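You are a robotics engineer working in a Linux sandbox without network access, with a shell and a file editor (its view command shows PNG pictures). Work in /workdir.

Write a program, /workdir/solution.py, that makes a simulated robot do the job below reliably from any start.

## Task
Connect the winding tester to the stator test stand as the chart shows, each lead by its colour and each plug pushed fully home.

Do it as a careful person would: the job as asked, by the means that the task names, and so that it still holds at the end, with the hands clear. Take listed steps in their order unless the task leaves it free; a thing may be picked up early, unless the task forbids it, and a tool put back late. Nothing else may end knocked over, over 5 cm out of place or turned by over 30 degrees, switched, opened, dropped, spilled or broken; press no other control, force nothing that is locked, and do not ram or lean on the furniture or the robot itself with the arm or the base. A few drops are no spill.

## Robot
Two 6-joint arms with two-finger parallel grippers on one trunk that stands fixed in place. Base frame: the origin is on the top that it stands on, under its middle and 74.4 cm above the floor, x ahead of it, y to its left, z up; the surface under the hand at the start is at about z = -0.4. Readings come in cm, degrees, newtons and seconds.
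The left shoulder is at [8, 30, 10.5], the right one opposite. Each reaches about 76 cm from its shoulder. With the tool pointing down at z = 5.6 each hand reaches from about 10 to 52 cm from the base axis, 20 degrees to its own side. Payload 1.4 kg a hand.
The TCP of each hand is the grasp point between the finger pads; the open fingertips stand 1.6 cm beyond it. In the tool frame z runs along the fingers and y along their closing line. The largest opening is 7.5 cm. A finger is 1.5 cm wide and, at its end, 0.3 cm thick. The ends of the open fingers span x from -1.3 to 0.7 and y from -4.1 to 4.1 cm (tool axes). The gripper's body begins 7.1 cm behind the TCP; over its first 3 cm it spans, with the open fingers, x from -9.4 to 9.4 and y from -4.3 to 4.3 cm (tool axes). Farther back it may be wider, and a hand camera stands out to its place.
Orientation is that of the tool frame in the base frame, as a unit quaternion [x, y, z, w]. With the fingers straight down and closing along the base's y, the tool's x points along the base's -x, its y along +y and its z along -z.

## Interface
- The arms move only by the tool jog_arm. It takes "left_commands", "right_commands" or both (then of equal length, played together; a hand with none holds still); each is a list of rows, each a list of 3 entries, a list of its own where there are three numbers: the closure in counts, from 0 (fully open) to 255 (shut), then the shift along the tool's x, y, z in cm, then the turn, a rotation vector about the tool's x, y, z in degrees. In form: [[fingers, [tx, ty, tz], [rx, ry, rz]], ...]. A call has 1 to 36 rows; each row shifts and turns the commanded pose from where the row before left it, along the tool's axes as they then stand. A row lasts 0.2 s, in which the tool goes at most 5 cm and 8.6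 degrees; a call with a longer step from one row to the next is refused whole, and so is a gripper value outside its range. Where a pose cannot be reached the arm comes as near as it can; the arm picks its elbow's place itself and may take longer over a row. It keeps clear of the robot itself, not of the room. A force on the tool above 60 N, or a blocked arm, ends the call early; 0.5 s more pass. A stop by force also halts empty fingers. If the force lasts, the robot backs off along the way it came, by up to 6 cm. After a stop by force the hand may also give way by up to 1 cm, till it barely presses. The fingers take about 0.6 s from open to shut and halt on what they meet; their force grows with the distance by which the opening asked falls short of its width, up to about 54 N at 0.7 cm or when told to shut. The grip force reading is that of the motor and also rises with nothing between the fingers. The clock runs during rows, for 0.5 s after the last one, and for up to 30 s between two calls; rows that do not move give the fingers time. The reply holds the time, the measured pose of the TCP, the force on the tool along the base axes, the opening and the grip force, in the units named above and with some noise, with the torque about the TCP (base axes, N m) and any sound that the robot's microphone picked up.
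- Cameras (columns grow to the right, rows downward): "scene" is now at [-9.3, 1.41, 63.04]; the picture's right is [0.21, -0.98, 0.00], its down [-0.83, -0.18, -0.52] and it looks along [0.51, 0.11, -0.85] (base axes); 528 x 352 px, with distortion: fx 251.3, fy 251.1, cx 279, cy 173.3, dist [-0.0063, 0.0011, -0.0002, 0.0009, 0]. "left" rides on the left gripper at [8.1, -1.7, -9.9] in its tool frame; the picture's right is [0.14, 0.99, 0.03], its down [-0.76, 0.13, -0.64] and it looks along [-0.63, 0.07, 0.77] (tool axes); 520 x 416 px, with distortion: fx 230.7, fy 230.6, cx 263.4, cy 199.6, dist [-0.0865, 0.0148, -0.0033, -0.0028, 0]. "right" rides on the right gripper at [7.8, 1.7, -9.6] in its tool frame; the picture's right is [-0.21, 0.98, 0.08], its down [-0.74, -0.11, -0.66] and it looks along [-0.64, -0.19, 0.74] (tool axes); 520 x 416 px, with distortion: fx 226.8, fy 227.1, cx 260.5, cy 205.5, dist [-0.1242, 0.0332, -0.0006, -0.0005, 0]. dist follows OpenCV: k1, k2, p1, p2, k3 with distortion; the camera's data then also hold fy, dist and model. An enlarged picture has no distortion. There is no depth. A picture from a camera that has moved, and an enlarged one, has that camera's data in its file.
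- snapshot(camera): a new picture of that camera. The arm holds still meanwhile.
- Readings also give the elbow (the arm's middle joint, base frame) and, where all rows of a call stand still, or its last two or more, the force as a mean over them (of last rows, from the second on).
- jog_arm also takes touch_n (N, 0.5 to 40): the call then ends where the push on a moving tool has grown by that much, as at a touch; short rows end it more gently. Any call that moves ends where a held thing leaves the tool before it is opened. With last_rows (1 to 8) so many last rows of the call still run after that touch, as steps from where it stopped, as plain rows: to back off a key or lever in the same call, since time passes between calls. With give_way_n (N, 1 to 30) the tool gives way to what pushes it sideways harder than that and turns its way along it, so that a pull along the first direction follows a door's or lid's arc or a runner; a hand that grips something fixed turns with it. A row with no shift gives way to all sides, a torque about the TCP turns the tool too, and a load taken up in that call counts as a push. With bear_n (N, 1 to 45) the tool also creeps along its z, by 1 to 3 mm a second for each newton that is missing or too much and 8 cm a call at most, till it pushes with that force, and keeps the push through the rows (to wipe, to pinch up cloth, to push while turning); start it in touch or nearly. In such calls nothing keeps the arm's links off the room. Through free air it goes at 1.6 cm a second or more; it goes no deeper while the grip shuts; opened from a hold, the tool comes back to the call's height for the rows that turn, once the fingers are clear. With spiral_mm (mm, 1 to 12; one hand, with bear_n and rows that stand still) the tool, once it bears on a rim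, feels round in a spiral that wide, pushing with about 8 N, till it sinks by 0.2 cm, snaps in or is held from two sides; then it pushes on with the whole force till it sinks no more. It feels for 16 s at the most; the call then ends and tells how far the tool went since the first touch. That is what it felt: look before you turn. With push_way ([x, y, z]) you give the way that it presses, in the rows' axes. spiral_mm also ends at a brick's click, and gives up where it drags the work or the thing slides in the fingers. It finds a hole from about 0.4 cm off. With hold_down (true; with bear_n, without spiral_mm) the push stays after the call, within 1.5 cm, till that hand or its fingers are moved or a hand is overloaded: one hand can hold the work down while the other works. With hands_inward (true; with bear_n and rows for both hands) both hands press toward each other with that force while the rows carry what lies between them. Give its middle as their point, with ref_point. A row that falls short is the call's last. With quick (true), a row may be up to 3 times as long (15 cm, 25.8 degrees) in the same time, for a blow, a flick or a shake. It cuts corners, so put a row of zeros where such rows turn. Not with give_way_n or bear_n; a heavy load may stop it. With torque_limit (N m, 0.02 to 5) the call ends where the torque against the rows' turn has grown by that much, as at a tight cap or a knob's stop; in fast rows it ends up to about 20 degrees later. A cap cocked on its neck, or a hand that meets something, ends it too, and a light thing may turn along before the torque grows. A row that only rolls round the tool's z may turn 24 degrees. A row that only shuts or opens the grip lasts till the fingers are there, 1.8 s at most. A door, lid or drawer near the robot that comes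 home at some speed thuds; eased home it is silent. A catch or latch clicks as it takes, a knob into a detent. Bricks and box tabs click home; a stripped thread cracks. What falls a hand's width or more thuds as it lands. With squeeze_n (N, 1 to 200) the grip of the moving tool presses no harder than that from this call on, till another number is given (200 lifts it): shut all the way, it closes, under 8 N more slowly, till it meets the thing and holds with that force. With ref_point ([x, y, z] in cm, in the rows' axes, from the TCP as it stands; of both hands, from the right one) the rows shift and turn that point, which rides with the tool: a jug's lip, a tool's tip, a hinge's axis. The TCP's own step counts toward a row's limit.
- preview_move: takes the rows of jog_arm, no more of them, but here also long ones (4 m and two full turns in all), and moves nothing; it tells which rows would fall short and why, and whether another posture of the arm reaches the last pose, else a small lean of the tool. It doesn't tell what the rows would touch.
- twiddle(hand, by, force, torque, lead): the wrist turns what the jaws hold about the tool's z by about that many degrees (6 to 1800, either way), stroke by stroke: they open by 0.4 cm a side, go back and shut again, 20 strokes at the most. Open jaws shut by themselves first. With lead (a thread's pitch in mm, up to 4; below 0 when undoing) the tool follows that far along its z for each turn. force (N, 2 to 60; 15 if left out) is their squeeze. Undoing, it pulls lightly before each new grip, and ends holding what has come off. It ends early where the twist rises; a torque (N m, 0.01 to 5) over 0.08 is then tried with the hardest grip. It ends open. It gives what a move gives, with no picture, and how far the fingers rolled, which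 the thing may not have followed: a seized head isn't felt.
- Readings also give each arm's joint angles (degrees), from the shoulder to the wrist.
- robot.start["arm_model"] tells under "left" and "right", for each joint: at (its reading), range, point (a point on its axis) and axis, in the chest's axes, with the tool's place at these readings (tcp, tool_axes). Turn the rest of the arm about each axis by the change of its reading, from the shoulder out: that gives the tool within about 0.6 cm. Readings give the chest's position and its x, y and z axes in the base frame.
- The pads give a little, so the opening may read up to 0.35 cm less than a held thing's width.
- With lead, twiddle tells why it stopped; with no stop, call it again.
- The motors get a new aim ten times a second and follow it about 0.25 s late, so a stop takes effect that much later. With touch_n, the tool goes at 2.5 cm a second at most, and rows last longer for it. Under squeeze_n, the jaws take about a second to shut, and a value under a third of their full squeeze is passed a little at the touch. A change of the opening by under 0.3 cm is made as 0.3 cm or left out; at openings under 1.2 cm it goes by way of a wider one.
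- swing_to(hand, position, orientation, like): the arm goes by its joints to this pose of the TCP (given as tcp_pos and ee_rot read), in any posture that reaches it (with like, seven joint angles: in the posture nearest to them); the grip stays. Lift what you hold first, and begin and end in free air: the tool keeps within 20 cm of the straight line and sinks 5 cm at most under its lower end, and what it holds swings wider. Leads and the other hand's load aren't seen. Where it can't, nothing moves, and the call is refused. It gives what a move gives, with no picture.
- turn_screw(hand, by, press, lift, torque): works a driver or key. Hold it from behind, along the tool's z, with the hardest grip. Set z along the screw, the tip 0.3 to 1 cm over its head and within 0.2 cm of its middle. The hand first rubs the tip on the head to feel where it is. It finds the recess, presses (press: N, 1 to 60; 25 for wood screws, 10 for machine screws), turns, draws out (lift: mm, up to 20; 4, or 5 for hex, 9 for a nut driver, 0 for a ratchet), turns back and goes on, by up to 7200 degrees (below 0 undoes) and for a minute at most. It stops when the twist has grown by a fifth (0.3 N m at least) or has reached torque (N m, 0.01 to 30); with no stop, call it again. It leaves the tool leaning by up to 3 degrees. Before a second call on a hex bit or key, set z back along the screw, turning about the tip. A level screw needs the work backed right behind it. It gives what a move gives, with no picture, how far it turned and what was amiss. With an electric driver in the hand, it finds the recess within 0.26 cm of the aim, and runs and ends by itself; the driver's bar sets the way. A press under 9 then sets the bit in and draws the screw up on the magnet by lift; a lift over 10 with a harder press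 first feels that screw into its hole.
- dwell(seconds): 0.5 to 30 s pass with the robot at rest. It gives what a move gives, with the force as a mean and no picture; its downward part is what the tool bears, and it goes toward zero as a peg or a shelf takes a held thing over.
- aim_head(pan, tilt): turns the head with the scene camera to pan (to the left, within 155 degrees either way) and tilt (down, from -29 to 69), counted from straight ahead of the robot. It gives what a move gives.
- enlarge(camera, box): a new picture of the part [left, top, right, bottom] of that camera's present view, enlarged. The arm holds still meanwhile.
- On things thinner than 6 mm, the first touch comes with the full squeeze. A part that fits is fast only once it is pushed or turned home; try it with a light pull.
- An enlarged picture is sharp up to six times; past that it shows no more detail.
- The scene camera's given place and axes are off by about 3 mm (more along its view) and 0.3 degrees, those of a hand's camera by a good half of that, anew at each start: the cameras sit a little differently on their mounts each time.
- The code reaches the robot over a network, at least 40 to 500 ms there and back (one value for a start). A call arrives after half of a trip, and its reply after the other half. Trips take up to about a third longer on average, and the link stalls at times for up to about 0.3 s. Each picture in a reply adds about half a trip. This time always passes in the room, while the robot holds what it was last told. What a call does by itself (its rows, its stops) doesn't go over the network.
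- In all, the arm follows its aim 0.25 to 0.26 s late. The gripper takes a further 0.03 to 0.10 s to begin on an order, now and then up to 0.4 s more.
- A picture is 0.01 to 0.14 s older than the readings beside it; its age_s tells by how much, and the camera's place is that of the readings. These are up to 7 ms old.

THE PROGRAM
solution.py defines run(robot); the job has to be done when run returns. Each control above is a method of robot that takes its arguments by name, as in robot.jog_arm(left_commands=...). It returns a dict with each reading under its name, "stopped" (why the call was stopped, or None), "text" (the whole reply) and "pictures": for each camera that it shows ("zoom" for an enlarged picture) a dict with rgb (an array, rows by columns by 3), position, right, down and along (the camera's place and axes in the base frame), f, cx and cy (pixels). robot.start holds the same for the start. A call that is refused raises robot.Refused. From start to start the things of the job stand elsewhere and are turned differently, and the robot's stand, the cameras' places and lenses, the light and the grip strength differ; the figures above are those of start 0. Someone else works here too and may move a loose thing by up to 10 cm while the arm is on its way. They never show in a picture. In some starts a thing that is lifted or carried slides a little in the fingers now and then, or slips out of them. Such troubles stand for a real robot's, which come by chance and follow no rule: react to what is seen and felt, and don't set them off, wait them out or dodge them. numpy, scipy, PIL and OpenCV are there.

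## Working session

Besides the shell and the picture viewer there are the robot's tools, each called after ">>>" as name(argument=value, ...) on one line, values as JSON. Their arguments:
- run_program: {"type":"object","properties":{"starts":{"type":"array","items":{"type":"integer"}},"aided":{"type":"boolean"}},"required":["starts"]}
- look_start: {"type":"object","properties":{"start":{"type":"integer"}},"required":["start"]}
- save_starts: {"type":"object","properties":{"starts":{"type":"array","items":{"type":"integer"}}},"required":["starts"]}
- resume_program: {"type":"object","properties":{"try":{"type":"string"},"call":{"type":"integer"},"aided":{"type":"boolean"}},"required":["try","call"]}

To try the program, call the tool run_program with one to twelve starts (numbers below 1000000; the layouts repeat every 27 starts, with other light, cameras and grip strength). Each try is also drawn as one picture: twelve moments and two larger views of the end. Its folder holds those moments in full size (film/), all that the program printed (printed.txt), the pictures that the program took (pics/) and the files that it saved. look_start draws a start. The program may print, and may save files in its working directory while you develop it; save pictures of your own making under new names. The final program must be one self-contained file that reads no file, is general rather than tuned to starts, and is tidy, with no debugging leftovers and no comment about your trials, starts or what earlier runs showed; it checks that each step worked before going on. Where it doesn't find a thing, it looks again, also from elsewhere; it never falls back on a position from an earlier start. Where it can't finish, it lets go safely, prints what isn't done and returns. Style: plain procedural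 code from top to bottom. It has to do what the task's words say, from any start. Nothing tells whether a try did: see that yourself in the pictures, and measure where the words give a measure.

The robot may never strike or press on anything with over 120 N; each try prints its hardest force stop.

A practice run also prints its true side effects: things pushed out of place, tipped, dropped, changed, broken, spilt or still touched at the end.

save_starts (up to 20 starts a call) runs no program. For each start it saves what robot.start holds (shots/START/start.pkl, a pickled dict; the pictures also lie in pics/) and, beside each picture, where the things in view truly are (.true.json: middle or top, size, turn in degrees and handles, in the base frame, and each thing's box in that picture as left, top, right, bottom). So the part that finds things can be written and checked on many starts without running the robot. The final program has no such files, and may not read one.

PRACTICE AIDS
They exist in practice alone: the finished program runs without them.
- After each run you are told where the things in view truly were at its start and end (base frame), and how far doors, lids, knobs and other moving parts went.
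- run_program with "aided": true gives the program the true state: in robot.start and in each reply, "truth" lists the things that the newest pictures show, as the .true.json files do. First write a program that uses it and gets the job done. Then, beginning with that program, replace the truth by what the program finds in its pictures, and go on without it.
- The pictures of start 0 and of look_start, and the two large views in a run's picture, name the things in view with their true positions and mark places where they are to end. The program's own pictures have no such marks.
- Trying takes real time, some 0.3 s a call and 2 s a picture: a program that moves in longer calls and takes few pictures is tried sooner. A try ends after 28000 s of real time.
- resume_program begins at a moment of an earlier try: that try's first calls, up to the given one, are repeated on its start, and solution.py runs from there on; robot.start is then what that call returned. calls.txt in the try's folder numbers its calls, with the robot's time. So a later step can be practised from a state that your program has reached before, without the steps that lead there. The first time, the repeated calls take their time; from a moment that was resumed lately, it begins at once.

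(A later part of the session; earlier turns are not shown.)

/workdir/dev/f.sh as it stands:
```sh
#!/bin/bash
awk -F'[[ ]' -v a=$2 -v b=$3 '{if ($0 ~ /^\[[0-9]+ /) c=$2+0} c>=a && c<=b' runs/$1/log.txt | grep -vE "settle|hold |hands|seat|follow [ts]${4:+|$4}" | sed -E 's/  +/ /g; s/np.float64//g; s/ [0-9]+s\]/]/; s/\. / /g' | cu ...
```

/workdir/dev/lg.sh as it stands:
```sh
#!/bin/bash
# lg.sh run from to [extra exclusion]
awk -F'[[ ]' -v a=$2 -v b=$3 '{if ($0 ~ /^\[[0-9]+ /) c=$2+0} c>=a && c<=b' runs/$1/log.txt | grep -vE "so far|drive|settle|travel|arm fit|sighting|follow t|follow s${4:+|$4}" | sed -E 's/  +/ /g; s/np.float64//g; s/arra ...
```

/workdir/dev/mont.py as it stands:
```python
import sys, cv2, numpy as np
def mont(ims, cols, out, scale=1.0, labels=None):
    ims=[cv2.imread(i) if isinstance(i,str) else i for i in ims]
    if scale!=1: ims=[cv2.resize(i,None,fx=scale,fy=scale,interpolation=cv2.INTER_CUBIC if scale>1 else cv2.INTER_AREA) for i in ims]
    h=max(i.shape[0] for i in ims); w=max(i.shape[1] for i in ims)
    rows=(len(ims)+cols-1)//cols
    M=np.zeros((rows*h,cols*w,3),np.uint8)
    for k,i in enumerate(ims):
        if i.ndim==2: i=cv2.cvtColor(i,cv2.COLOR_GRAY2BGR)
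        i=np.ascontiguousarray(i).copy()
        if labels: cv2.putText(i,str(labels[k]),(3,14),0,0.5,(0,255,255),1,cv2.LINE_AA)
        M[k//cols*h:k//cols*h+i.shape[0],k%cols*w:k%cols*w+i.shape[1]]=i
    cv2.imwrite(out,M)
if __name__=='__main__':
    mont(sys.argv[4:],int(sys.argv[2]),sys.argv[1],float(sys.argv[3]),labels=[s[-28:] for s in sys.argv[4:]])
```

View /workdir/view/m1.png

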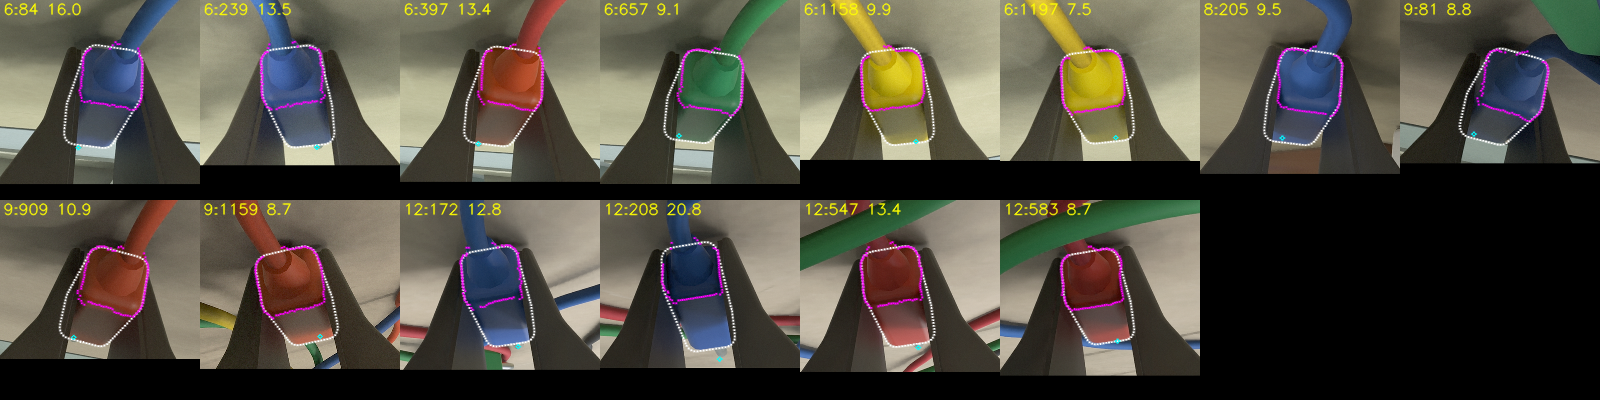

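```bash
cd /workdir && grep -n -A22 "^def regrip" /tmp/parts_025/60_handling.py; cat dev/p.py; cat dev/prelude.py dev/r.py
```

```text
204:def regrip(cell, hand, colour):
205-    """Changes to the plugging grip while the plug lies between the loosened fingers, where its cable can't turn it."""
206-    arm = cell[hand]
207-    plug = level(chain(tool_pose(cell, hand), arm["held"]))
208-    set_fingers(cell, hand, 2 * PLUG_HALF[1] * cell["scale"] + 0.4)
209-    arm["held"] = None
210-    arm["tried"].append(chain(plug, plugging_grip(cell)))
211-    return (glide(cell, hand, chain(plug, grip_pose(cell, hand_axes(0, PLUGGING_TILT - 14), 0.0, 0.4)), 1.2)
212-            and grasp(cell, hand, colour, plug, plugging_grip(cell)))
213-
214-
215-def let_go(cell, hand):
216-    """Lays whatever the hand holds on the bench below it, opens the fingers and draws them up."""
217-    arm = cell[hand]
218-    if arm["held"] and cell["reply"][f"{hand}_width"] > 0.5:
219-        plug = chain(tool_pose(cell, hand), arm["held"])
220-        backs = np.outer(np.arange(12), [-1, 0, 0])
221-        below = plug[0] * [1, 1, 0] + (lying_height(cell) + 0.3) * UP + backs
222-        best = np.minimum(room_at(cell, below), 7).argmax()
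223-        glide(cell, hand, shifted(tool_pose(cell, hand), backs[best]))
224-        glide(cell, hand, shifted(tool_pose(cell, hand), (below[best] - plug[0]) * UP), 1.0)
225-    if arm["opening"] < PICK_OPENING:
226-        set_fingers(cell, hand, PICK_OPENING)

def connect_leads(cell):
    look_round(cell)
    for colour in ('blue','green','black','red','yellow'):
        for plug in loose_plugs(cell,colour,2):
            o=choose_grip(cell,HANDS[int(plug[0][1]<5)],colour,plug)
            if not o or o[2][1][1,1]<0: continue
            _,hand,grip=o; note('== PIV',colour,hand)
            plug=take(cell,hand,colour,plug,grip)
            if plug and lift(cell,hand):
                spot=choose_spot(cell,hand,free_spots(cell,colour,plug),hand,[plugging_grip(cell)],0)
                if spot and set_down(cell,hand,spot): note('!! ok',tip_back(cell,hand,colour))
            let_go(cell,hand); park(cell,hand)
        look_round(cell)


import pickle as _pk, time as _tm, traceback as _tb
np.set_printoptions(precision=2,suppress=True,linewidth=250)
STAT={'calls':0,'pics':0}; _KEPT=[]; _ST={'t':0.0,'truth':{}}
def _fmt(a): return f'{a:.2f}' if isinstance(a,(float,np.floating)) else str(a)
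def note(*a):
    _ST['f'].write(f"[{STAT['calls']} {_ST['t']:.0f}s] "+' '.join(_fmt(x) for x in a)+'\n'); _ST['f'].flush()
def _slim(x):
    if isinstance(x,dict): return {k:_slim(v) for k,v in x.items() if k!='image'}
    return x
def keep(kind,**k): _KEPT.append(dict(_slim(k),kind=kind,call=STAT['calls']))
class _Proxy:
    def __init__(s,r): s._r=r; s.start=r.start; s.Refused=r.Refused
    def __getattr__(s,n):
        def f(**k):
            STAT['calls']+=1
            o=getattr(s._r,n)(**k); _ST['t']=o.get('time_s',_ST['t'])
            STAT['pics']+=bool(o.get('pictures'))
            T=o.get('truth')
            if T and o.get('pictures'): _ST['truth']=T['things'] if isinstance(T,dict) else T
            return o
        return f

_run=run
def run(robot):
    _ST['f']=open('log.txt','w'); t=_tm.time()
    try: _run(_Proxy(robot))
    except Exception: note(_tb.format_exc()); print(_tb.format_exc()[-600:])
    note('END real',_tm.time()-t,'cpu',_tm.process_time())
    _pk.dump(_KEPT,open('kept.pkl','wb'))
MAXR=[99]
def checkpoint(cell):
    STAT['round']=STAT.get('round',0)+1
    note('#### ROUND',STAT['round'],{k:d['plugged'] for k,d in cell['devices'].items()})
    _pk.dump({k:v for k,v in cell.items() if k not in('robot','maps')},open(f"cell_{STAT['calls']}.pkl",'wb'))
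    return STAT['round']>MAXR[0]
def keep_map(image): cv2.imwrite(f"map_{STAT['calls']:04d}.jpg",image[...,::-1].astype(np.uint8))
def amend(**k): _KEPT[-1].update(k)
ONLY=[]; FIRST=[]

import pickle
FROM=['']
def run(robot):
    cell=pickle.load(open('/workdir/runs/'+FROM[0]+'.pkl','rb')); cell['robot']=robot
    connect_leads(cell)
```

```bash
cd /workdir && dev/lg.sh 029_start2 700 790 "seat|hold |hands|candidate|line"
```

```text
[701 1193s] PUSH red tester 6 [0.36 0.02 0.12] [ 0.02 0. -0.01] [ 0.7 1.3 -0.3]
[703 1197s] PUSH red tester 8 [0.36 0.02 0.12] [ 0.01 -0.03 0.02] [ 0.7 1.3 -0.4]
[705 1202s] PUSH red tester 10 [0.36 0.02 0.12] [ 0.02 -0.02 -0.08] [ 0.7 1.4 -0.4]
[707 1207s] PUSH red tester 12 [0.36 0.02 0.12] [ 0.01 -0.01 -0.01] [ 0.7 1.3 -0.4]
[709 1212s] PUSH red tester 14 [0.36 0.02 0.11] [ 0.03 -0.01 0. ] [ 0.8 1.3 -0.5]
[711 1216s] PUSH red tester 16 [0.36 0.03 0.11] [ 0.01 0. -0.01] [ 0.7 1.4 -0.4]
[713 1222s] PUSH red tester 18 [0.36 0.03 0.1 ] [ 0.04 -0.03 -0.02] [ 0.8 1.5 -0.5]
[715 1227s] PUSH red tester 20 [0.36 0.03 0.1 ] [ 0.05 -0.02 -0.01] [ 0.8 1.3 -0.5]
[717 1232s] PUSH red tester 22 [0.37 0.03 0.1 ] [ 0.05 -0.02 0.01] [ 0.8 1.3 -0.4]
[719 1237s] PUSH red tester 24 [0.37 0.03 0.1 ] [ 0.02 -0.01 -0.06] [ 0.7 1.3 -0.4]
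[721 1241s] PUSH red tester 26 [0.78 0.06 0.1 ] [ 0.07 0.08 -0.21] [ 0.8 0.4 -0. ]
[723 1246s] PUSH red tester 28 [ 0.85 0.08 -0.01] [ 0.4 0.1 -1.16] [1.1 0.5 1. ]
[723 1246s] !! slid 28 0.40
[727 1262s] touch [ 0.4 0.1 -0.35] [-0.66 0. -0.75]
[731 1264s] shut 0.00
[733 1268s] bear 3 [ 1. 2. 1. 5. -2. 1.] [ 0.16 0.22 -0.54] [3.6, 0.1, 4.5]
[735 1272s] PUSH red tester 4 [ 0.87 0.09 -0.06] [ 0.97 0.12 -2.77] [ 1.4 -0.2 2.3]
[735 1272s] !! slid 4 0.90
[749 1298s] PLUGGED red tester False
[752 1303s] SETBACK red
[761 1306s] #### ROUND 11 {'tester': {'blue': np.True_, 'green': np.True_, 'black': np.True_, 'red': False}, 'stand': {'blue': np.True_, 'green': np.True_}}
[761 1306s] == AGAIN red tester
[775 1341s] PUSH red tester 4 [1.03 0.02 0.01] [ 1.16 -0.05 -3.41] [ 0.7 -1.3 3.6]
[775 1341s] !! slid 4 1.10
[779 1357s] touch [ 0.43 0.08 -0.63] [-0.75 0. -0.66]
[783 1359s] shut 0.00
[785 1363s] bear 3 [ 1. 1. 1. 4. -2. 1.] [ 0.22 0.27 -0.77] [8.8, 2.1, 3.4]
[787 1367s] PUSH red tester 4 [ 1.05 -0.03 0. ] [ 0.98 0.04 -3.82] [ 1. -0.5 4.1]
[787 1367s] !! slid 4 0.90
```

```bash
cd /workdir && dev/f.sh 029_start2 718 790 "line|candidate|SAYS|travel" | cut -c1-135; ls runs/029_start2/film | head -20; cat runs/029_start2/*.txt | grep -i -E "truly|side eff" | head
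```

```text
[718] drive l 14 q [ 8 14 109 22 88 -4.] lead [ 0.71 3.22 -2.08 -21.26 -1.37 0.8 ] tcp [47.94, 23.75, 5.75] F [-25.4, 5.6, 11.6] w 1.23
[719] PUSH red tester 24 [0.37 0.03 0.1 ] [ 0.02 -0.01 -0.06] [ 0.7 1.3 -0.4]
[720] drive l 13 q [ 8 14 109 21 88 -4.] lead [ 0.75 2.52 -2.14 -20.21 -1.53 0.74] tcp [48.39, 23.76, 5.76] F [-24.0, 5.2, 8.7] w 1.23
[721] PUSH red tester 26 [0.78 0.06 0.1 ] [ 0.07 0.08 -0.21] [ 0.8 0.4 -0 ]
[722] drive l 13 q [ 8 15 108 21 88 -4.] lead [ 0.79 2.14 -2.46 -19.84 -1.76 0.71] tcp [48.88, 23.84, 5.65] F [-27.7, 5.9, 5.2] w 1.23
[723] PUSH red tester 28 [ 0.85 0.08 -0.01] [ 0.4 0.1 -1.16] [1.1 0.5 1 ]
[723] !! slid 28 0.40
[724] drive l 6 q [ 8 15 108 22 88 -4.] lead [ 0.21 0.2 -0.03 -0.99 -0.37 0.1 ] tcp [48.61, 23.96, 5.6] F [-8.6, 1.6, -2.2] w 1.23
[726] drive r 32 q [ 27 60 32 25 50 -20.] lead [-0.02 0.21 0.65 -1.94 -0.72 -0.31] tcp [61.16, 8.26, 15.21] F [-7.2, -3.3, -1.6] w 0.00
[727] drive r 8 q [ 27 60 43 14 50 -20.] lead [ 0.66 -1.82 2.8 -1.04 0.19 0.76] tcp [61.51, 8.56, 11.43] F [11.2, 3.5, 1.9] w 0.00
[727] touch [ 0.4 0.1 -0.35] [-0.66 0 -0.75]
[729] drive r 4 q [ 27 60 43 14 50 -20.] lead [ 0.66 -1.82 2.8 -1.04 0.19 0.76] tcp [61.51, 8.56, 11.43] F [11.7, 4.2, 1.8] w 0.00
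[731] shut 0.00
[733] drive r 6 q [ 27 59 44 14 50 -20.] lead [ 1.32 0.58 2.4 5.08 -1.57 0.75] tcp [61.32, 8.65, 11.23] F [3.6, 0.1, 4.5] w 0.00
[733] bear 3 [ 1 2 1 5 -2 1.] [ 0.16 0.22 -0.54] [3.6, 0.1, 4.5]
[734] drive l 15 q [ 7 17 106 21 87 -6.] lead [ 0.48 0.52 -0.16 -2.6 -0.63 1.22] tcp [49.59, 24.16, 5.53] F [-8.8, 1.9, 0.2] w 1.23
[735] PUSH red tester 4 [ 0.87 0.09 -0.06] [ 0.97 0.12 -2.77] [ 1.4 -0.2 2.3]
[735] !! slid 4 0.90
[736] drive l 2 q [ 7 17 106 21 87 -6.] lead [ 0.44 0.47 -0.16 -2.12 -0.57 0.98] tcp [49.59, 24.19, 5.55] F [-5.5, 1.1, 1.6] w 1.23
[737] drive r 2 q [ 26 59 43 15 50 -20.] lead [ 1.32 0.59 2.16 3.12 -1.36 0.79] tcp [61.36, 8.32, 11.19] F [-0.8, -3.8, 2.6] w 0.00
[738] drive l 2 q [ 7 17 106 21 87 -6.] lead [ 0.35 0.37 -0.11 -1.67 -0.49 0.83] tcp [49.59, 24.18, 5.55] F [-6.1, 1.3, 0.0] w 1.23
[739] drive r 2 q [ 26 59 43 15 50 -20.] lead [ 1.07 0.5 1.72 2.3 -1.17 0.59] tcp [61.4, 8.3, 11.23] F [5.6, 1.0, 2.4] w 0.00
[740] drive l 2 q [ 7 17 106 21 87 -6.] lead [ 0.36 0.31 -0.1 -1.23 -0.45 0.57] tcp [49.58, 24.25, 5.56] F [-6.2, 0.6, -1.7] w 1.23
[741] drive r 2 q [ 26 59 43 15 50 -20.] lead [ 0.83 0.49 1.03 1.58 -0.79 0.51] tcp [61.39, 8.27, 11.22] F [-7.0, -3.9, -0.3] w 0.00
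[742] drive l 2 q [ 7 17 106 21 87 -6.] lead [ 0.25 0.23 -0.12 -0.68 -0.37 0.28] tcp [49.57, 24.25, 5.56] F [-6.1, 1.8, -1.8] w 1.23
[743] drive r 2 q [ 26 59 43 15 50 -20.] lead [ 0.57 0.41 0.58 0.66 -0.62 0.25] tcp [61.41, 8.23, 11.24] F [-7.2, -4.2, -0.9] w 0.00
[744] drive l 2 q [ 7 17 106 21 87 -6.] lead [ 0.24 0.12 -0.1 -0.17 -0.24 0.19] tcp [49.57, 24.33, 5.56] F [-7.0, 0.6, -2.2] w 1.23
[745] drive r 2 q [ 26 59 43 15 50 -20.] lead [ 0.35 0.29 0.45 -0.53 -0.22 0.09] tcp [61.44, 8.14, 11.4] F [-9.6, -4.2, -1.9] w 0.00
[746] drive l 2 q [ 7 17 106 21 87 -6.] lead [ 0.24 0.13 -0.13 -0.1 -0.18 0.2 ] tcp [49.58, 24.4, 5.57] F [-6.3, -0.6, -3.6] w 1.23
[747] drive r 4 q [ 26 59 43 15 50 -20.] lead [ 0.35 0.29 0.45 -0.53 -0.22 0.09] tcp [61.44, 8.14, 11.4] F [-9.6, -4.2, -1.8] w 0.00
[748] drive r 6 q [ 27 60 32 25 50 -20.] lead [ 0.62 0.34 1.16 -0.44 0.33 1.16] tcp [61.01, 8.59, 15.73] F [-11.4, -6.6, -3.1] w 0.00
[749] drive r 27 q [-33 -26 99 71 88 -3.] lead [ 0.55 -0.29 0.68 -0.69 0.78 0.85] tcp [25.59, -41.87, 25.05] F [-0.4, -2.0, 1.6] w 0.00
[749] PLUGGED red tester False
[750] drive l 2 q [ 7 17 106 21 87 -7.] lead [ 0.18 0.11 -0.1 -0.11 -0.26 0.09] tcp [49.59, 24.41, 5.57] F [-6.5, -0.3, -3.2] w 1.23
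[751] drive l 4 q [ 7 17 106 22 87 -7.] lead [ 0.18 0.1 0.34 -0.17 -0.29 0.1 ] tcp [49.8, 24.39, 5.82] F [-4.6, 0.0, -1.9] w 2.62
[752] drive l 7 q [ 6 10 103 31 87 -8.] lead [-0 -1.94 0.2 0.17 -0.35 0.24] tcp [47.77, 25.02, 10.37] F [-0.5, -1.3, -3.7] w 2.62
[752] SETBACK red
[753] drive l 11 q [-30 -27 97 70 89 0.] lead [-0.66 -0.64 0.15 1.07 0.27 0.35] tcp [26.01, 41.44, 26.76] F [-1.3, -1.8, -3.6] w 2.62
[761] #### ROUND 11 {'tester': {'blue': np.True_, 'green': np.True_, 'black': np.True_, 'red': False}, 'stand': {'blue': np.True_, 'gre
[761] == AGAIN red tester
[762] drive l 13 q [ 4 6 112 19 81 -9.] lead [ 0.37 0.3 1.74 -1.86 -0.72 0.19] tcp [47.71, 24.99, 9.57] F [0.4, 1.0, 1.7] w 2.62
[764] drive l 6 q [ 5 11 113 14 82 -9.] lead [ 0.55 0.42 1.08 -1.77 0.33 0.96] tcp [49.24, 24.63, 6.77] F [-2.8, 0.4, 0.8] w 2.62
[765] drive l 5 q [ 5 11 112 14 82 -9.] lead [ 0.24 -1.8 0.48 -1.86 -0.15 0.19] tcp [49.58, 24.65, 7.23] F [-0.8, 0.0, -2.8] w 2.62
[766] drive l 5 q [ 5 11 112 13 82 -10.] lead [ 0.56 -1.87 1.86 -1.78 -0.3 0.3 ] tcp [49.85, 24.55, 7.73] F [5.8, 0.2, 0.3] w 2.62
[768] drive l 8 q [ 5 14 114 9 82 -9.] lead [ 0.56 0.64 1.72 -1.6 0.22 1.33] tcp [50.08, 24.46, 5.4] F [-0.2, 1.9, 2.1] w 2.62
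[769] drive l 5 q [ 5 13 115 9 82 -10.] lead [ 0.35 -1.82 1.58 -0.61 -0.08 0.3 ] tcp [49.88, 24.58, 5.46] F [6.2, -2.1, 0.2] w 2.62
[770] drive l 5 q [ 5 13 113 9 82 -9.] lead [ 0.55 -0.31 0.04 -0.32 -0.4 1.08] tcp [50.76, 24.28, 6.48] F [-3.9, 0.6, -1.3] w 2.62
[771] drive l 4 q [ 5 13 113 9 82 -9.] lead [ 0.55 -0.33 0.07 -0.4 -0.1 0.98] tcp [50.73, 24.19, 6.47] F [-2.5, 1.7, 0.3] w 1.25
[774] drive l 15 q [ 5 15 112 7 82 -9.] lead [ 0.58 0.85 0.27 0.76 -0.19 0.85] tcp [51.84, 24.05, 6.34] F [-5.2, 1.4, 0.8] w 1.25
[775] PUSH red tester 4 [1.03 0.02 0.01] [ 1.16 -0.05 -3.41] [ 0.7 -1.3 3.6]
[775] !! slid 4 1.10
[776] drive l 2 q [ 5 15 112 7 82 -9.] lead [ 0.34 -0.15 0.78 -0.55 -0.27 0.41] tcp [51.89, 24.18, 6.44] F [-1.6, 0.3, 0.2] w 1.25
[778] drive r 33 q [ 26 60 32 25 49 -20.] lead [ 0.01 0.45 0.99 -1.6 -0.41 -0.34] tcp [61.46, 7.71, 15.99] F [-6.7, -3.6, -0.7] w 0.00
[779] drive r 10 q [ 26 60 43 15 49 -20.] lead [ 0.71 -1.97 2.54 -0.74 0.38 0.73] tcp [61.81, 7.94, 11.28] F [11.2, 3.5, 1.5] w 0.00
[779] touch [ 0.43 0.08 -0.63] [-0.75 0 -0.66]
[781] drive r 4 q [ 26 60 43 15 49 -20.] lead [ 0.74 -1.99 2.55 -0.73 0.47 0.74] tcp [61.81, 7.93, 11.27] F [8.7, 3.1, 1.5] w 0.00
[783] shut 0.00
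[785] drive r 5 q [ 26 60 43 15 49 -20.] lead [ 1.42 -0.21 2.54 4.08 -1.97 0.7 ] tcp [61.68, 8.04, 11.13] F [8.8, 2.1, 3.4] w 0.00
[785] bear 3 [ 1 1 1 4 -2 1.] [ 0.22 0.27 -0.77] [8.8, 2.1, 3.4]
[786] drive l 15 q [ 5 18 108 9 80 -12.] lead [ 0.52 0.7 0.45 -0.94 -0.89 0.99] tcp [52.96, 24.27, 6.37] F [-6.6, 1.6, 1.1] w 1.23
[787] PUSH red tester 4 [ 1.05 -0.03 0 ] [ 0.98 0.04 -3.82] [ 1 -0.5 4.1]
[787] !! slid 4 0.90
[788] drive l 2 q [ 5 18 108 9 80 -12.] lead [ 0.46 0.55 0.49 -0.86 -0.77 0.85] tcp [52.96, 24.28, 6.39] F [-5.2, 0.5, 0.7] w 1.23
[789] drive r 2 q [ 26 59 43 16 49 -20.] lead [ 1.26 0.12 2.15 1.85 -1.42 0.93] tcp [61.4, 7.84, 11.06] F [-9.0, -6.5, -1.4] w 0.00
[790] drive l 2 q [ 5 18 108 9 80 -12.] lead [ 0.43 0.35 0.57 -0.79 -0.62 0.71] tcp [52.97, 24.3, 6.4] F [-6.4, 0.1, 0.0] w 1.23
00_0s.png
01_41s.png
02_135s.png
03_219s.png
04_339s.png
05_523s.png
06_803s.png
07_993s.png
08_1222s.png
09_1432s.png
10_1914s.png
11_2075s.png
```

```bash
cd /workdir && cat dev/pics.py; python3 dev/pics.py runs/029_start2 3 1.0 730 731 735 782 783 787
```

```text
import sys,glob,os
sys.path.insert(0,'/workdir/dev')
from mont import mont
import cv2,numpy as np
# pics.py run cols scale call call ... (r suffix: turn by 180)
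d=sys.argv[1]
calls=[int(l.split()[0]) for l in open(d+'/calls.txt') if 'snap' in l or 'enl' in l]
F=sorted([f for f in glob.glob(d+'/pics/*.png') if not os.path.basename(f).startswith('000_')],key=lambda f:int(os.path.basename(f).split('_')[0]))
ims=[];labs=[]
for a in sys.argv[4:]:
    r=a.endswith('r'); a=a.rstrip('r'); lo,hi=(map(int,a.split('-')) if '-' in a else (int(a),int(a)))
    for c in calls:
        if lo<=c<=hi and calls.index(c)<len(F):
            im=cv2.imread(F[calls.index(c)]); im=(255*(im/255)**.75).astype(np.uint8); ims.append(im[::-1,::-1] if r else im); labs.append(c)
mont(ims,int(sys.argv[2]),'/workdir/view/m2.png',float(sys.argv[3]),labs)
```

View /workdir/view/m2.png

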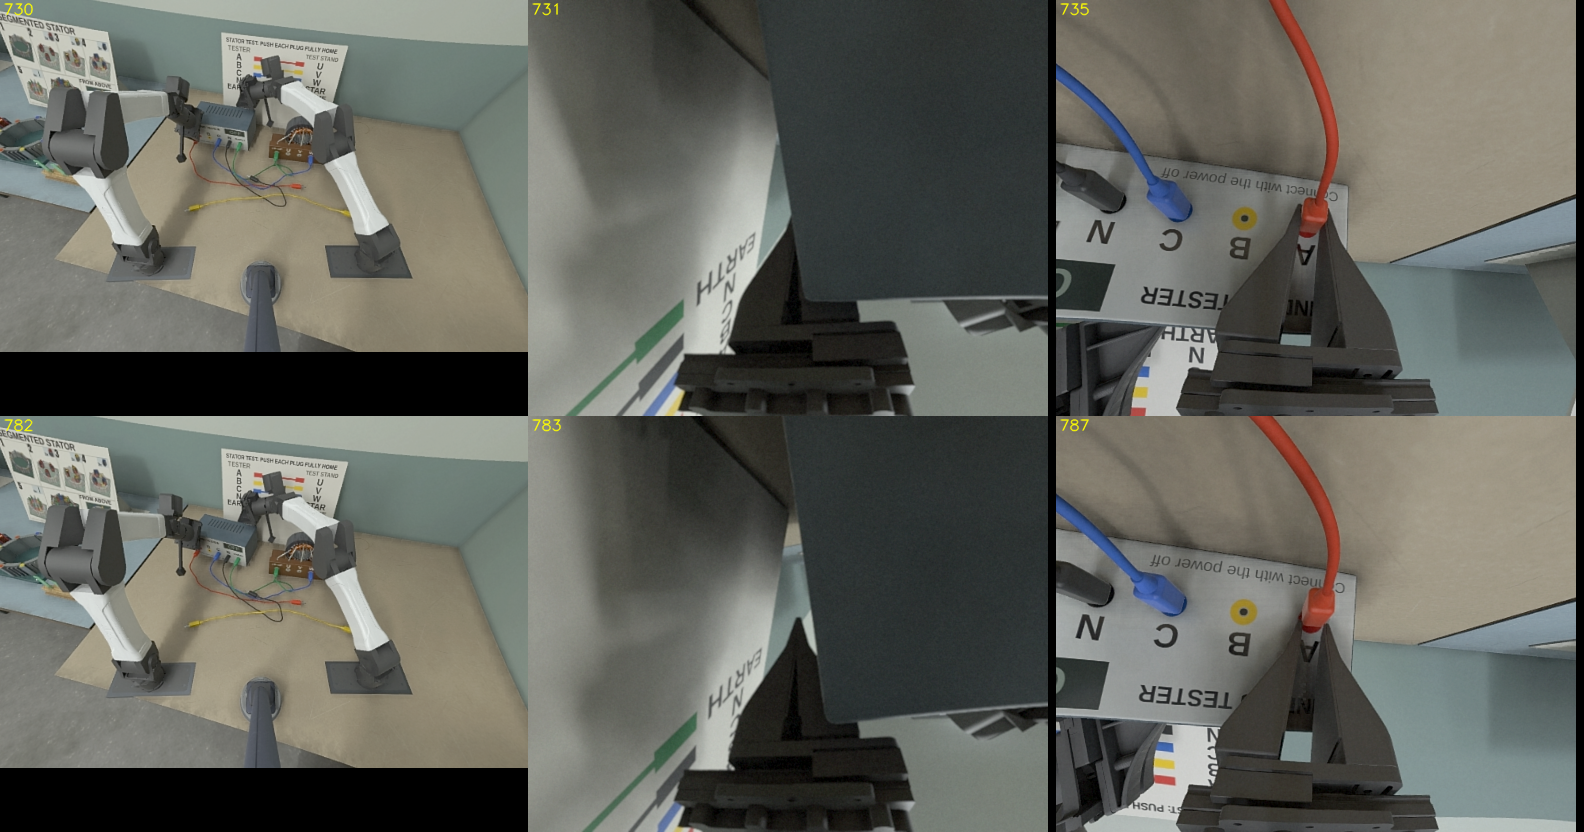

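```bash
cd /workdir && cat > dev/ps.py <<'E'
import sys,re
# ps.py run_start [kind]: pushes as force:depth(slide)
for r in sys.argv[1].split(','):
    kind=sys.argv[2] if len(sys.argv)>2 else 'tester'; out='';last=None;pos=None
    for l in open(f'/workdir/runs/{r}/log.txt'):
        c=re.match(r'\[(\d+)',l); 
        if not c: continue
        n=lambda s:[float(x) for x in re.findall(r'-?\d+\.?\d*',s)]
        m=re.search(r'PUSH (\w+) '+kind+r' (\d+) \[(.*?)\] \[(.*?)\]',l)
        if m: out+=f" {m[2]}:{n(m[3])[0]:.1f}"+(f"({n(m[4])[0]:.2f},{n(m[4])[2]:.1f}°)" if abs(n(m[4])[0])>.08 else '')
        m=re.search(r'FED (\w+) '+kind+r'.*tip \[(.*?)\]',l)
        if m: out+=f" f{n(m[2])[0]:.1f}"
        m=re.search(r'== (PLUG|AGAIN) (\w+) '+kind,l)
        if m: out+=f"\n {c[1]} {m[2]} {m[1]}"
        if ' touch ' in l: out+=' H'
        if 'SNAP' in l and kind in l: out+=' S'
        m=re.search(r'follow '+kind+r' \(.*?\) \[(.*?)\]',l)
        if m:
            p=n(m[1])
            if pos is None or max(abs(a-b) for a,b in zip(p,pos))>.25: out+=f" @{c[1]}[{p[0]:.1f},{p[1]:.1f},{p[2]:.0f}]"; pos=p
    print('##',r,out)
E
python3 dev/ps.py 029_start2,029_start6,029_start8,029_start9; ls runs/029_start2 | grep -v -E "cell_|map_"
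```

```text
## 029_start2  @45[50.3,16.1,-12]
 147 blue PLUG f0.1 f0.2 f0.2 4:0.3 6:0.3 8:0.3 10:0.4 12:0.9 14:0.9 16:0.9 18:1.0 20:1.0 22:1.1 24:1.5 S
 242 green PLUG f0.2 f0.3 4:0.3 6:0.3 8:0.4 10:0.4 12:0.9 14:1.0 16:1.0 18:1.0 20:1.1 22:1.1 24:1.5 S
 413 black PLUG f0.3 4:0.4 6:0.4 8:0.5 10:0.5 12:1.0 14:1.1 16:1.1 18:1.1 20:1.2 22:1.6 S
 663 red PLUG f0.3 4:0.4 6:0.4 8:0.4 10:0.4 12:0.4 14:0.4 16:0.4 18:0.4 20:0.4 22:0.4 24:0.4 26:0.8 28:0.8(0.40,-1.2°) H 4:0.9(0.97,-2.8°) @754[51.1,16.6,-17]
 761 red AGAIN 4:1.0(1.16,-3.4°) H 4:1.1(0.98,-3.8°) @806[52.4,17.1,-24] @905[51.4,14.5,-19]
 1040 yellow PLUG f0.1 f0.2 f0.2 4:0.2(0.35,-0.8°) 6:0.3(0.67,-1.6°) H 4:0.3(0.09,-0.2°) 6:0.3 8:0.4(0.39,-2.3°) @1129[52.9,14.6,-26] @1173[49.7,11.1,-7] @1194[46.9,7.8,11]
## 029_start6  @45[44.1,3.5,-1]
 64 blue PLUG
 104 blue PLUG f0.4 4:0.5(0.09,0.2°) 6:0.6 8:0.6 10:1.1 12:1.2 14:1.3 16:1.3 18:1.3 20:1.3
 168 blue AGAIN 4:1.0 6:1.0 8:1.0 10:1.0 12:1.1 14:1.1 16:1.1 18:1.1 20:1.1 22:1.2 24:1.2 26:1.4 28:1.5 S H
 377 red PLUG
 415 red PLUG f0.2 f0.3 4:0.3 6:0.4 8:0.9 10:0.9 12:1.0 14:1.0 16:1.0 18:1.1 20:1.1
 474 red AGAIN 4:1.0 6:1.0 8:1.0 10:1.0 12:1.0 14:1.1 16:1.1 18:1.1 20:1.1 22:1.2 24:1.3 26:1.4(0.24,-0.6°) S @515[44.3,3.5,-1] H
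 637 green PLUG
 675 green PLUG f-0.2 f-0.2 f-0.2 f-0.2 f-0.2 f-0.0 f0.3 4:0.4(0.53,1.6°) H 4:0.4(0.18,0.2°) 6:0.4 8:1.0 10:1.0 12:1.0 14:1.1 16:1.1 18:1.1 20:1.6 S @807[44.6,3.5,0] H
 914 black PLUG
 950 black PLUG f0.2 f0.3 4:0.3(0.29,1.1°) 6:0.3(0.60,1.6°) H 4:0.4 6:0.4 8:0.9 10:0.9(0.10,0.1°) 12:1.0 14:1.0 16:1.0 18:1.1 20:1.1(0.17,0.3°) 22:1.1(0.32,0.2°) @1054[45.8,3.1,4]
 1061 black AGAIN 4:1.0(0.14,0.2°) 6:1.0(0.27,0.6°) H 4:1.0(0.12,0.2°) 6:1.1 8:1.1 10:1.1 12:1.1 14:1.1 16:1.1 18:1.1 20:1.2 S @1127[45.9,3.1,4]
 1138 yellow PLUG
 1178 yellow PLUG f0.2 f0.4 4:0.4 6:0.4 H 4:0.5(0.12,-0.1°) 6:0.5 8:1.0 10:1.1 12:1.1 14:1.1 16:1.2(0.19,-0.4°) 18:1.2(0.25,-0.5°) 20:1.2(0.41,-0.8°) @1275[46.5,3.5,3]
## 029_start8  @45[45.1,8.7,-8] H
 177 blue PLUG
 223 blue PLUG f0.4 4:0.6 6:0.6 8:0.7 10:1.2 12:1.2 14:1.3 16:1.3 18:1.3 20:1.4 22:1.7 S
 306 red PLUG f0.1 f0.2 f0.3 4:0.3 6:0.3 8:0.3 10:0.9 12:0.9 14:1.0 16:1.0 18:1.0 20:1.1 22:1.4 S H
 496 green PLUG
 511 green PLUG
 538 green PLUG
 606 black PLUG f0.4 4:0.5 6:0.5 8:0.6 10:0.6 12:0.6 14:1.2(2.02,2.6°) H 4:1.0(0.48,0.5°) @690[47.5,8.0,-5]
 697 black AGAIN 4:1.1(0.60,1.4°) H 4:1.1 6:1.2 8:1.2 10:1.2 12:1.2 14:1.3 16:1.3 18:1.4(0.25,0.3°) 20:1.4(0.39,0.4°) @761[48.4,7.6,-3]
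 768 black AGAIN 4:1.0 6:1.0(0.52,0.7°) H 4:1.0 6:1.0 8:1.0 10:1.0 12:1.1 14:1.1 16:1.1 18:1.1 20:1.1(0.40,0.3°) @835[49.3,7.4,-2]
 866 yellow PLUG f0.1 f0.2 f0.2 4:0.3 6:0.3(0.53,-1.5°) H 4:0.3(0.09,0.0°) 6:0.3 8:0.3(0.17,-0.8°) 10:0.9(0.09,-0.8°) 12:1.0(0.45,-2.4°) @948[50.1,8.1,-8]
 955 yellow AGAIN 4:1.0(0.28,-0.6°) 6:1.0(0.76,-1.4°) H 4:1.0 6:1.0 8:1.1(0.19,-0.8°) 10:1.1(0.39,-2.1°) @1011[51.4,8.4,-13]
## 029_start9  @46[43.6,10.9,14]
 63 blue PLUG
 100 blue PLUG f0.4 4:0.6 6:0.6 8:0.7 10:0.7 12:1.2 14:1.3 16:1.3 18:1.4 20:1.4 22:1.4 24:1.4 26:1.5 28:1.5 H 4:1.5
 200 blue AGAIN 4:1.0 6:1.0 8:1.0 10:1.1 12:1.1 14:1.1 16:1.1 18:1.1 20:1.1 22:1.2 24:1.2(0.64,0.1°) H 4:1.2 6:1.2 8:1.2 10:1.3 12:1.3 14:1.3 16:1.3 S @282[44.3,11.1,14]
 461 yellow PLUG
 498 yellow PLUG f0.3 4:0.4 6:0.5 8:1.0 10:1.1 12:1.1 14:1.1 16:1.2 18:1.2 20:1.2 22:1.3(0.44,-0.6°) H 4:1.3 6:1.3 8:1.3 10:1.3 12:1.3 14:1.3 16:1.4 18:1.4 20:1.4 22:1.5 24:1.7 S @601[44.6,11.2,14]
 611 green PLUG f0.2 f0.4 4:0.4 6:0.5 8:0.5 10:1.0 12:1.1 14:1.1 16:1.2 18:1.2(0.40,0.8°) H 4:1.2 6:1.2 8:1.2 @718[44.9,11.2,14]
 724 green AGAIN 4:1.0 6:1.0 8:1.0 10:1.0 12:1.0 14:1.0 16:1.1 H 4:1.1 6:1.1 8:1.1
 797 green AGAIN 4:1.0 6:1.0 8:1.0 10:1.1 12:1.1 14:1.1 16:1.1 H 4:1.1(0.14,-0.1°) 6:1.1 8:1.1
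 890 red PLUG f-0.1 f-0.1 f-0.1 f-0.1 f-0.1 f-0.1 f-0.1 f-0.1 f-0.1 f-0.1 f-0.1 f-0.1 f-0.1 f-0.1 f-0.1 f-0.1 f-0.1
 1024 red PLUG f0.2 f0.4 4:0.4 6:0.4 8:1.0 10:1.1 12:1.1 14:1.1 16:1.1 H 4:1.1(0.09,0.2°) 6:1.1 8:1.2 10:1.2 12:1.2 14:1.2 16:1.2 18:1.6 S
calls.txt
film
film.png
kept.pkl
log.txt
pics
printed.txt
solution.py
```

```bash
cd /workdir && grep -n -E "follow tester" runs/029_start8/log.txt | cut -c1-90 | tail -11; grep -E "PUSH (black) tester" runs/029_start8/log.txt | head -8 | cut -c1-120; dev/f.sh 029_start8 656 660; for s in 10 12; do echo $s; grep -E "PUSH .* tester" runs/029_start$s/log.txt | sed -E 's/.*tester ([0-9]+) \[[^]]*\] \[ ?([-0-9.]+).*/\1:\2/' | tr '\n' ' '; done
```

```text
587:[485 727s] follow tester (0, 0) [45.16  8.68 -8.11] {'calls': 485, 'pics': 186, 'marks
618:[500 743s] follow tester (0, 0) [45.17  8.68 -8.11] {'calls': 500, 'pics': 197, 'marks
673:[527 776s] follow tester (0, 0) [45.17  8.68 -8.11] {'calls': 527, 'pics': 211, 'marks
751:[576 839s] follow tester (0, 0) [45.16  8.68 -8.11] {'calls': 576, 'pics': 225, 'marks
772:[595 867s] follow tester (0, 0) [45.16  8.68 -8.11] {'calls': 595, 'pics': 233, 'marks
903:[690 1008s] follow tester (0, 0) [47.46  8.01 -4.87] {'calls': 690, 'pics': 265, 'mark
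988:[761 1133s] follow tester (0, 0) [48.42  7.61 -3.05] {'calls': 761, 'pics': 292, 'mark
1077:[835 1266s] follow tester (0, 0) [49.29  7.42 -2.07] {'calls': 835, 'pics': 320, 'mar
1102:[855 1297s] follow tester (0, 0) [49.3   7.42 -2.06] {'calls': 855, 'pics': 328, 'mar
1223:[948 1440s] follow tester (0, 0) [50.1   8.11 -7.99] {'calls': 948, 'pics': 362, 'mar
1301:[1011 1547s] follow tester (0, 0) [ 51.35   8.41 -12.99] {'calls': 1011, 'pics': 385,
[649 935s] PUSH black tester 4 [0.46 0.   0.02] [0.03 0.1  0.24] [ 0.4  0.7 -1. ]
[651 939s] PUSH black tester 6 [0.5  0.01 0.02] [0.04 0.03 0.07] [ 0.2  0.9 -0.9]
[653 943s] PUSH black tester 8 [0.55 0.01 0.02] [0.02 0.04 0.  ] [-0.   0.8 -1. ]
[655 948s] PUSH black tester 10 [0.59 0.01 0.01] [0.02 0.04 0.08] [ 0.1  1.1 -0.9]
[657 952s] PUSH black tester 12 [0.63 0.01 0.01] [0.03 0.05 0.04] [ 0.2  0.8 -0.9]
[659 957s] PUSH black tester 14 [ 1.17 -0.    0.1 ] [ 2.02 -0.48  2.65] [-2.2 -3.6 -1.5]
[671 979s] PUSH black tester 4 [0.97 0.01 0.09] [ 0.48 -0.09  0.5 ] [ 0.2  0.3 -1.3]
[711 1040s] PUSH black tester 4 [ 1.08 -0.   -0.01] [ 0.6  -0.09  1.37] [ 0.3 -0.1 -1.6]
[656] drive l 14 q [ 42 18 105 25 109 31.] lead [-1.94 3.61 -0.25 -7.23 2.55 0.44] tcp [40.48, 3.33, 5.13] F [-14.4, 3.5, 11.7] w 1.30
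[657] PUSH black tester 12 [0.63 0.01 0.01] [0.03 0.05 0.04] [ 0.2 0.8 -0.9]
[658] drive l 14 q [ 41 20 105 19 110 32.] lead [-1.13 2.21 0.06 -2.3 2.23 -0.13] tcp [42.96, 2.69, 5.11] F [-8.6, 0.7, 6.8] w 1.30
[659] PUSH black tester 14 [ 1.17 -0 0.1 ] [ 2.02 -0.48 2.65] [-2.2 -3.6 -1.5]
[659] !! slid 14 2.10
[660] drive l 3 q [ 41 20 104 19 109 32.] lead [-0.14 0.13 0.3 -0.16 -0.22 -0.1 ] tcp [42.88, 2.53, 5.23] F [0.4, -0.8, 2.7] w 1.30
10
4:-0.01 6:0.02 8:0.01 10:0.02 12:-0.01 14:0.03 16:0.01 18:0.04 20:0.05 22:0.05 24:0.03 26:0.03 4:0.05 6:0. 8:-0. 10:0.01 12:0.04 14:0.02 16:0.01 18:0.06 20:-0. 4:-0.01 6:0.02 8:-0.03 10:0.02 12:0.02 14:0.02 16:0.01 18:0.05 4:0.01 6:-0.01 8:0.05 10:-0.04 12:0.03 14:0.02 16:0.02 18:0.03 20:0.05 4:-0. 6:0.02 8:-0.04 10:0.07 12:0.02 14:0. 16:0.02 12
4:0.02 6:0.02 8:0.02 10:0.02 12:0.03 14:0.01 16:0.01 18:0.07 20:0.06 4:0.03 6:0.01 8:0.07 10:-0.02 12:0.02 14:0.03 4:0.02 6:0.01 8:0.03 10:-0. 12:-0.02 14:0.08 16:0.04 18:0.01 20:0.06 22:0.05 24:0.33 4:-0.04 6:0.01 8:0.05 10:-0.02 12:0.08 14:0.02 16:-0.02 18:0.07 20:0.05 22:-0.04 4:-0.02 6:0.02 8:0.01 10:0.06 12:0.01 14:0.04 16:0.03 18:0.07 20:0.06 22:0.02 
```

```bash
cd /workdir && python3 dev/pics.py runs/029_start8 3 1.0 599 690 1011 657r 659r 711r
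```

```text
(no output)
```

View /workdir/view/m2.png

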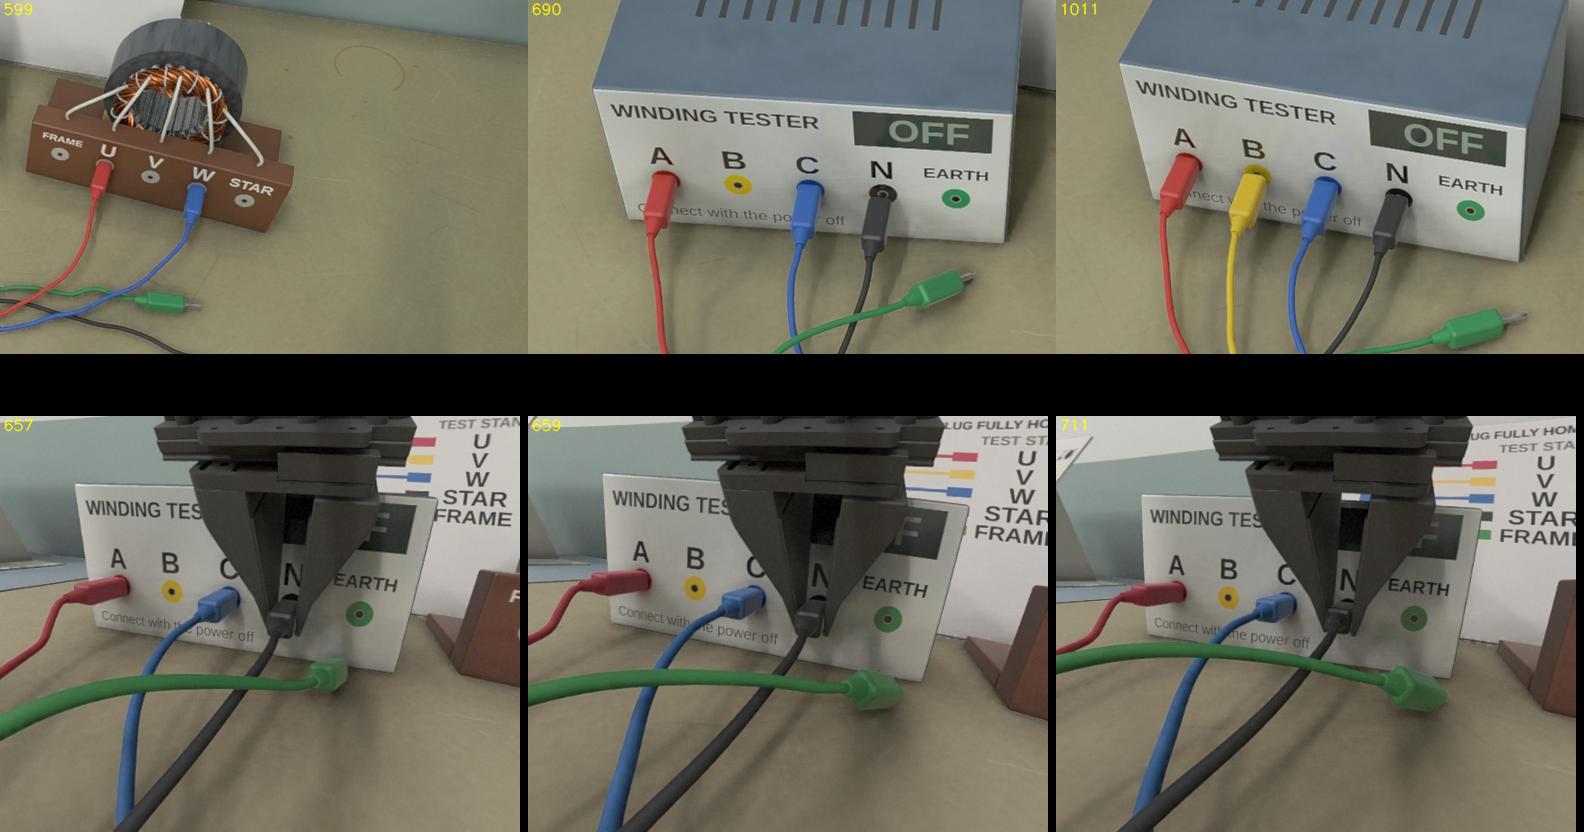

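```bash
cd /workdir && dev/f.sh 029_start8 712 743 "line|candidate|SAYS|travel" | cut -c1-135; grep -E "^\[71[2-4] .*hold" runs/029_start8/log.txt; grep -E "meet the other" runs/029_start9/log.txt | cut -c1-330 | head -3;  grep -E "^\[(16[0-9]|67[89]|680) .*hold" runs/029_start9/log.txt
```

```text
[712] drive l 2 q [ 43 20 104 18 115 33.] lead [-0.1 -0.24 0.21 -0.27 -0.24 0 ] tcp [42.97, 2.05, 5.41] F [-1.7, 1.5, -0.5] w 1.30
[714] drive r 27 q [ 27 53 36 40 63 -45.] lead [-0.1 1.28 -1.06 0.83 -0.78 -0.38] tcp [60.96, 2.79, 15.7] F [-10.7, -4.0, -3.8] w 0.00
[715] drive r 11 q [ 27 52 49 30 63 -45.] lead [ 0.06 -1.17 1.11 -1.16 -0.77 0.11] tcp [60.86, 3.0, 10.68] F [9.3, 4.8, 1.7] w 0.00
[715] touch [-0.02 -0.07 -0.75] [-0.55 0 -0.84]
[717] drive r 4 q [ 27 52 49 30 63 -45.] lead [ 0.06 -1.2 1.1 -1.15 -0.78 0.11] tcp [60.86, 3.0, 10.64] F [9.7, 4.6, 2.0] w 0.00
[719] shut 0.00
[721] drive r 7 q [ 27 52 49 30 63 -45.] lead [ 0.58 1.13 1.71 6.18 -1.52 1.03] tcp [60.72, 3.09, 10.36] F [2.9, -0.2, 1.8] w 0.00
[721] bear 3 [ 1 2 2 7 -1 1.] [-0.17 0.01 -1.05] [2.9, -0.2, 1.8]
[722] drive l 15 q [ 43 21 102 20 116 33.] lead [-1.11 1.36 0.1 -2.83 -0.38 0.54] tcp [43.12, 2.1, 5.35] F [-7.3, 1.3, 5.4] w 1.30
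[723] PUSH black tester 4 [ 1.14 0.02 -0.03] [0.05 0.11 0.11] [ 1.3 0.7 -0.9]
[724] drive r 5 q [ 27 52 49 31 63 -45.] lead [ 1.06 2.44 2.87 9.84 -2.17 1.72] tcp [60.48, 3.03, 10.17] F [5.3, -0.2, 6.3] w 0.00
[724] bear 5 [ 1 3 3 11 -2 2.] [-0.41 -0.06 -1.23] [5.3, -0.2, 6.3]
[725] drive l 14 q [ 43 21 103 19 116 33.] lead [-1.46 2.03 -0.42 -3.45 0.33 0.34] tcp [43.19, 2.17, 5.31] F [-11.4, 5.3, 4.4] w 1.30
[726] PUSH black tester 6 [ 1.17 0.02 -0.03] [0.04 0.07 0.11] [ 0.8 0.5 -0.8]
[727] drive r 5 q [ 27 52 49 31 63 -45.] lead [ 1.54 3.77 3.89 14.1 -2.88 2.41] tcp [60.38, 3.02, 10.05] F [5.4, -1.3, 8.0] w 0.00
[727] bear 7 [ 2 5 4 16 -3 2.] [-0.51 -0.08 -1.35] [5.4, -1.3, 8.0]
[728] drive l 14 q [ 43 21 102 20 115 33.] lead [-1.85 2.24 -0.14 -4.99 1.02 0.42] tcp [43.22, 2.19, 5.3] F [-11.5, 2.5, 6.4] w 1.30
[729] PUSH black tester 8 [ 1.2 0.02 -0.05] [-0 0.02 -0.01] [ 0.9 0.8 -0.9]
[730] drive r 5 q [ 27 52 49 32 63 -45.] lead [ 1.96 4.95 4.96 18.21 -3.52 3.1 ] tcp [60.27, 3.07, 9.89] F [2.8, -3.1, 8.4] w 0.00
[730] bear 9 [ 2 6 5 20 -3 3.] [-0.62 -0.04 -1.51] [2.8, -3.1, 8.4]
[731] drive l 13 q [ 43 21 103 20 115 33.] lead [-2.07 2.64 -0.34 -5.89 1.8 0.36] tcp [43.27, 2.23, 5.26] F [-15.0, 4.1, 6.5] w 1.30
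[732] PUSH black tester 10 [ 1.22 0.02 -0.06] [0.02 0.04 0.02] [ 0.6 0.7 -0.8]
[733] drive l 14 q [ 43 21 103 20 115 33.] lead [-2.46 2.97 -0.36 -7.02 2.22 0.2 ] tcp [43.33, 2.26, 5.26] F [-16.3, 3.1, 8.8] w 1.30
[734] PUSH black tester 12 [ 1.25 0.02 -0.07] [0.03 0.04 0.16] [ 0.6 0.8 -0.8]
[735] drive l 14 q [ 43 22 102 20 115 33.] lead [-2.69 3.17 -0.1 -8.51 3.05 0.28] tcp [43.41, 2.31, 5.26] F [-17.2, 3.0, 9.4] w 1.30
[736] PUSH black tester 14 [ 1.28 0.02 -0.07] [0.04 0.05 0.11] [ 0.6 1 -0.9]
[737] drive l 14 q [ 42 21 103 20 115 33.] lead [-3.02 3.64 -0.42 -9.34 3.79 0.29] tcp [43.45, 2.35, 5.24] F [-20.6, 6.5, 11.4] w 1.30
[738] PUSH black tester 16 [ 1.3 0.02 -0.08] [ 0.02 0.04 -0.04] [ 0.3 1 -0.8]
[739] drive l 15 q [ 42 22 102 19 115 33.] lead [ -3.36 3.27 -0.71 -10.65 4.34 0.15] tcp [43.75, 2.3, 5.2] F [-20.0, 3.6, 10.8] w 1.30
[740] PUSH black tester 18 [ 1.36 0.01 -0.12] [ 0.25 -0.02 0.34] [ 0.3 0.5 -0.9]
[741] drive l 15 q [ 42 23 102 19 115 34.] lead [ -3.63 3.02 -0.88 -12.46 5.46 0.19] tcp [44.2, 2.21, 5.19] F [-21.5, 5.2, 10.2] w 1.30
[742] PUSH black tester 20 [ 1.42 0.01 -0.13] [ 0.39 -0.06 0.42] [ 0 0.4 -0.9]
[742] !! slid 20 0.40
[743] drive l 2 q [ 42 23 101 19 115 34.] lead [ -2.96 2.43 -0.63 -10.08 4.4 0.05] tcp [44.16, 2.14, 5.25] F [-17.3, 3.1, 9.1] w 1.30
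[713 1042s] hold right 2.33 (('r15a4.6c2.0', array([ 27.,  51.,  49.,  30.,  62., -45.])), array([-0.55,  0.  , -0.84]))
[172 235s] SAYS right hand out of reach, approached as far as the arm can: row 5 (row 5: the arm would meet the other arm; short by 0.7 cm and 1.0 degrees)
[696 1014s] SAYS left hand out of reach, approached as far as the arm can: row 3 (row 3: the arm would meet the other arm; short by 0.3 cm and 1.0 degrees)
[769 1131s] SAYS left hand out of reach, approached as far as the arm can: row 3 (row 3: the arm would meet the other arm; short by 0.6 cm and 1.0 degrees)
[161 213s] hold right 1.93 (('r15a2.9c1.9', array([ 36.,  52.,  48.,  27.,  79., -35.])), array([-0.44,  0.  , -0.9 ]))
[679 983s] hold left 2.41 (('r10a3.0c2.2', array([ 27.,  48.,  47.,  46.,  82., -63.])), array([-0.7 ,  0.  , -0.72]))
```

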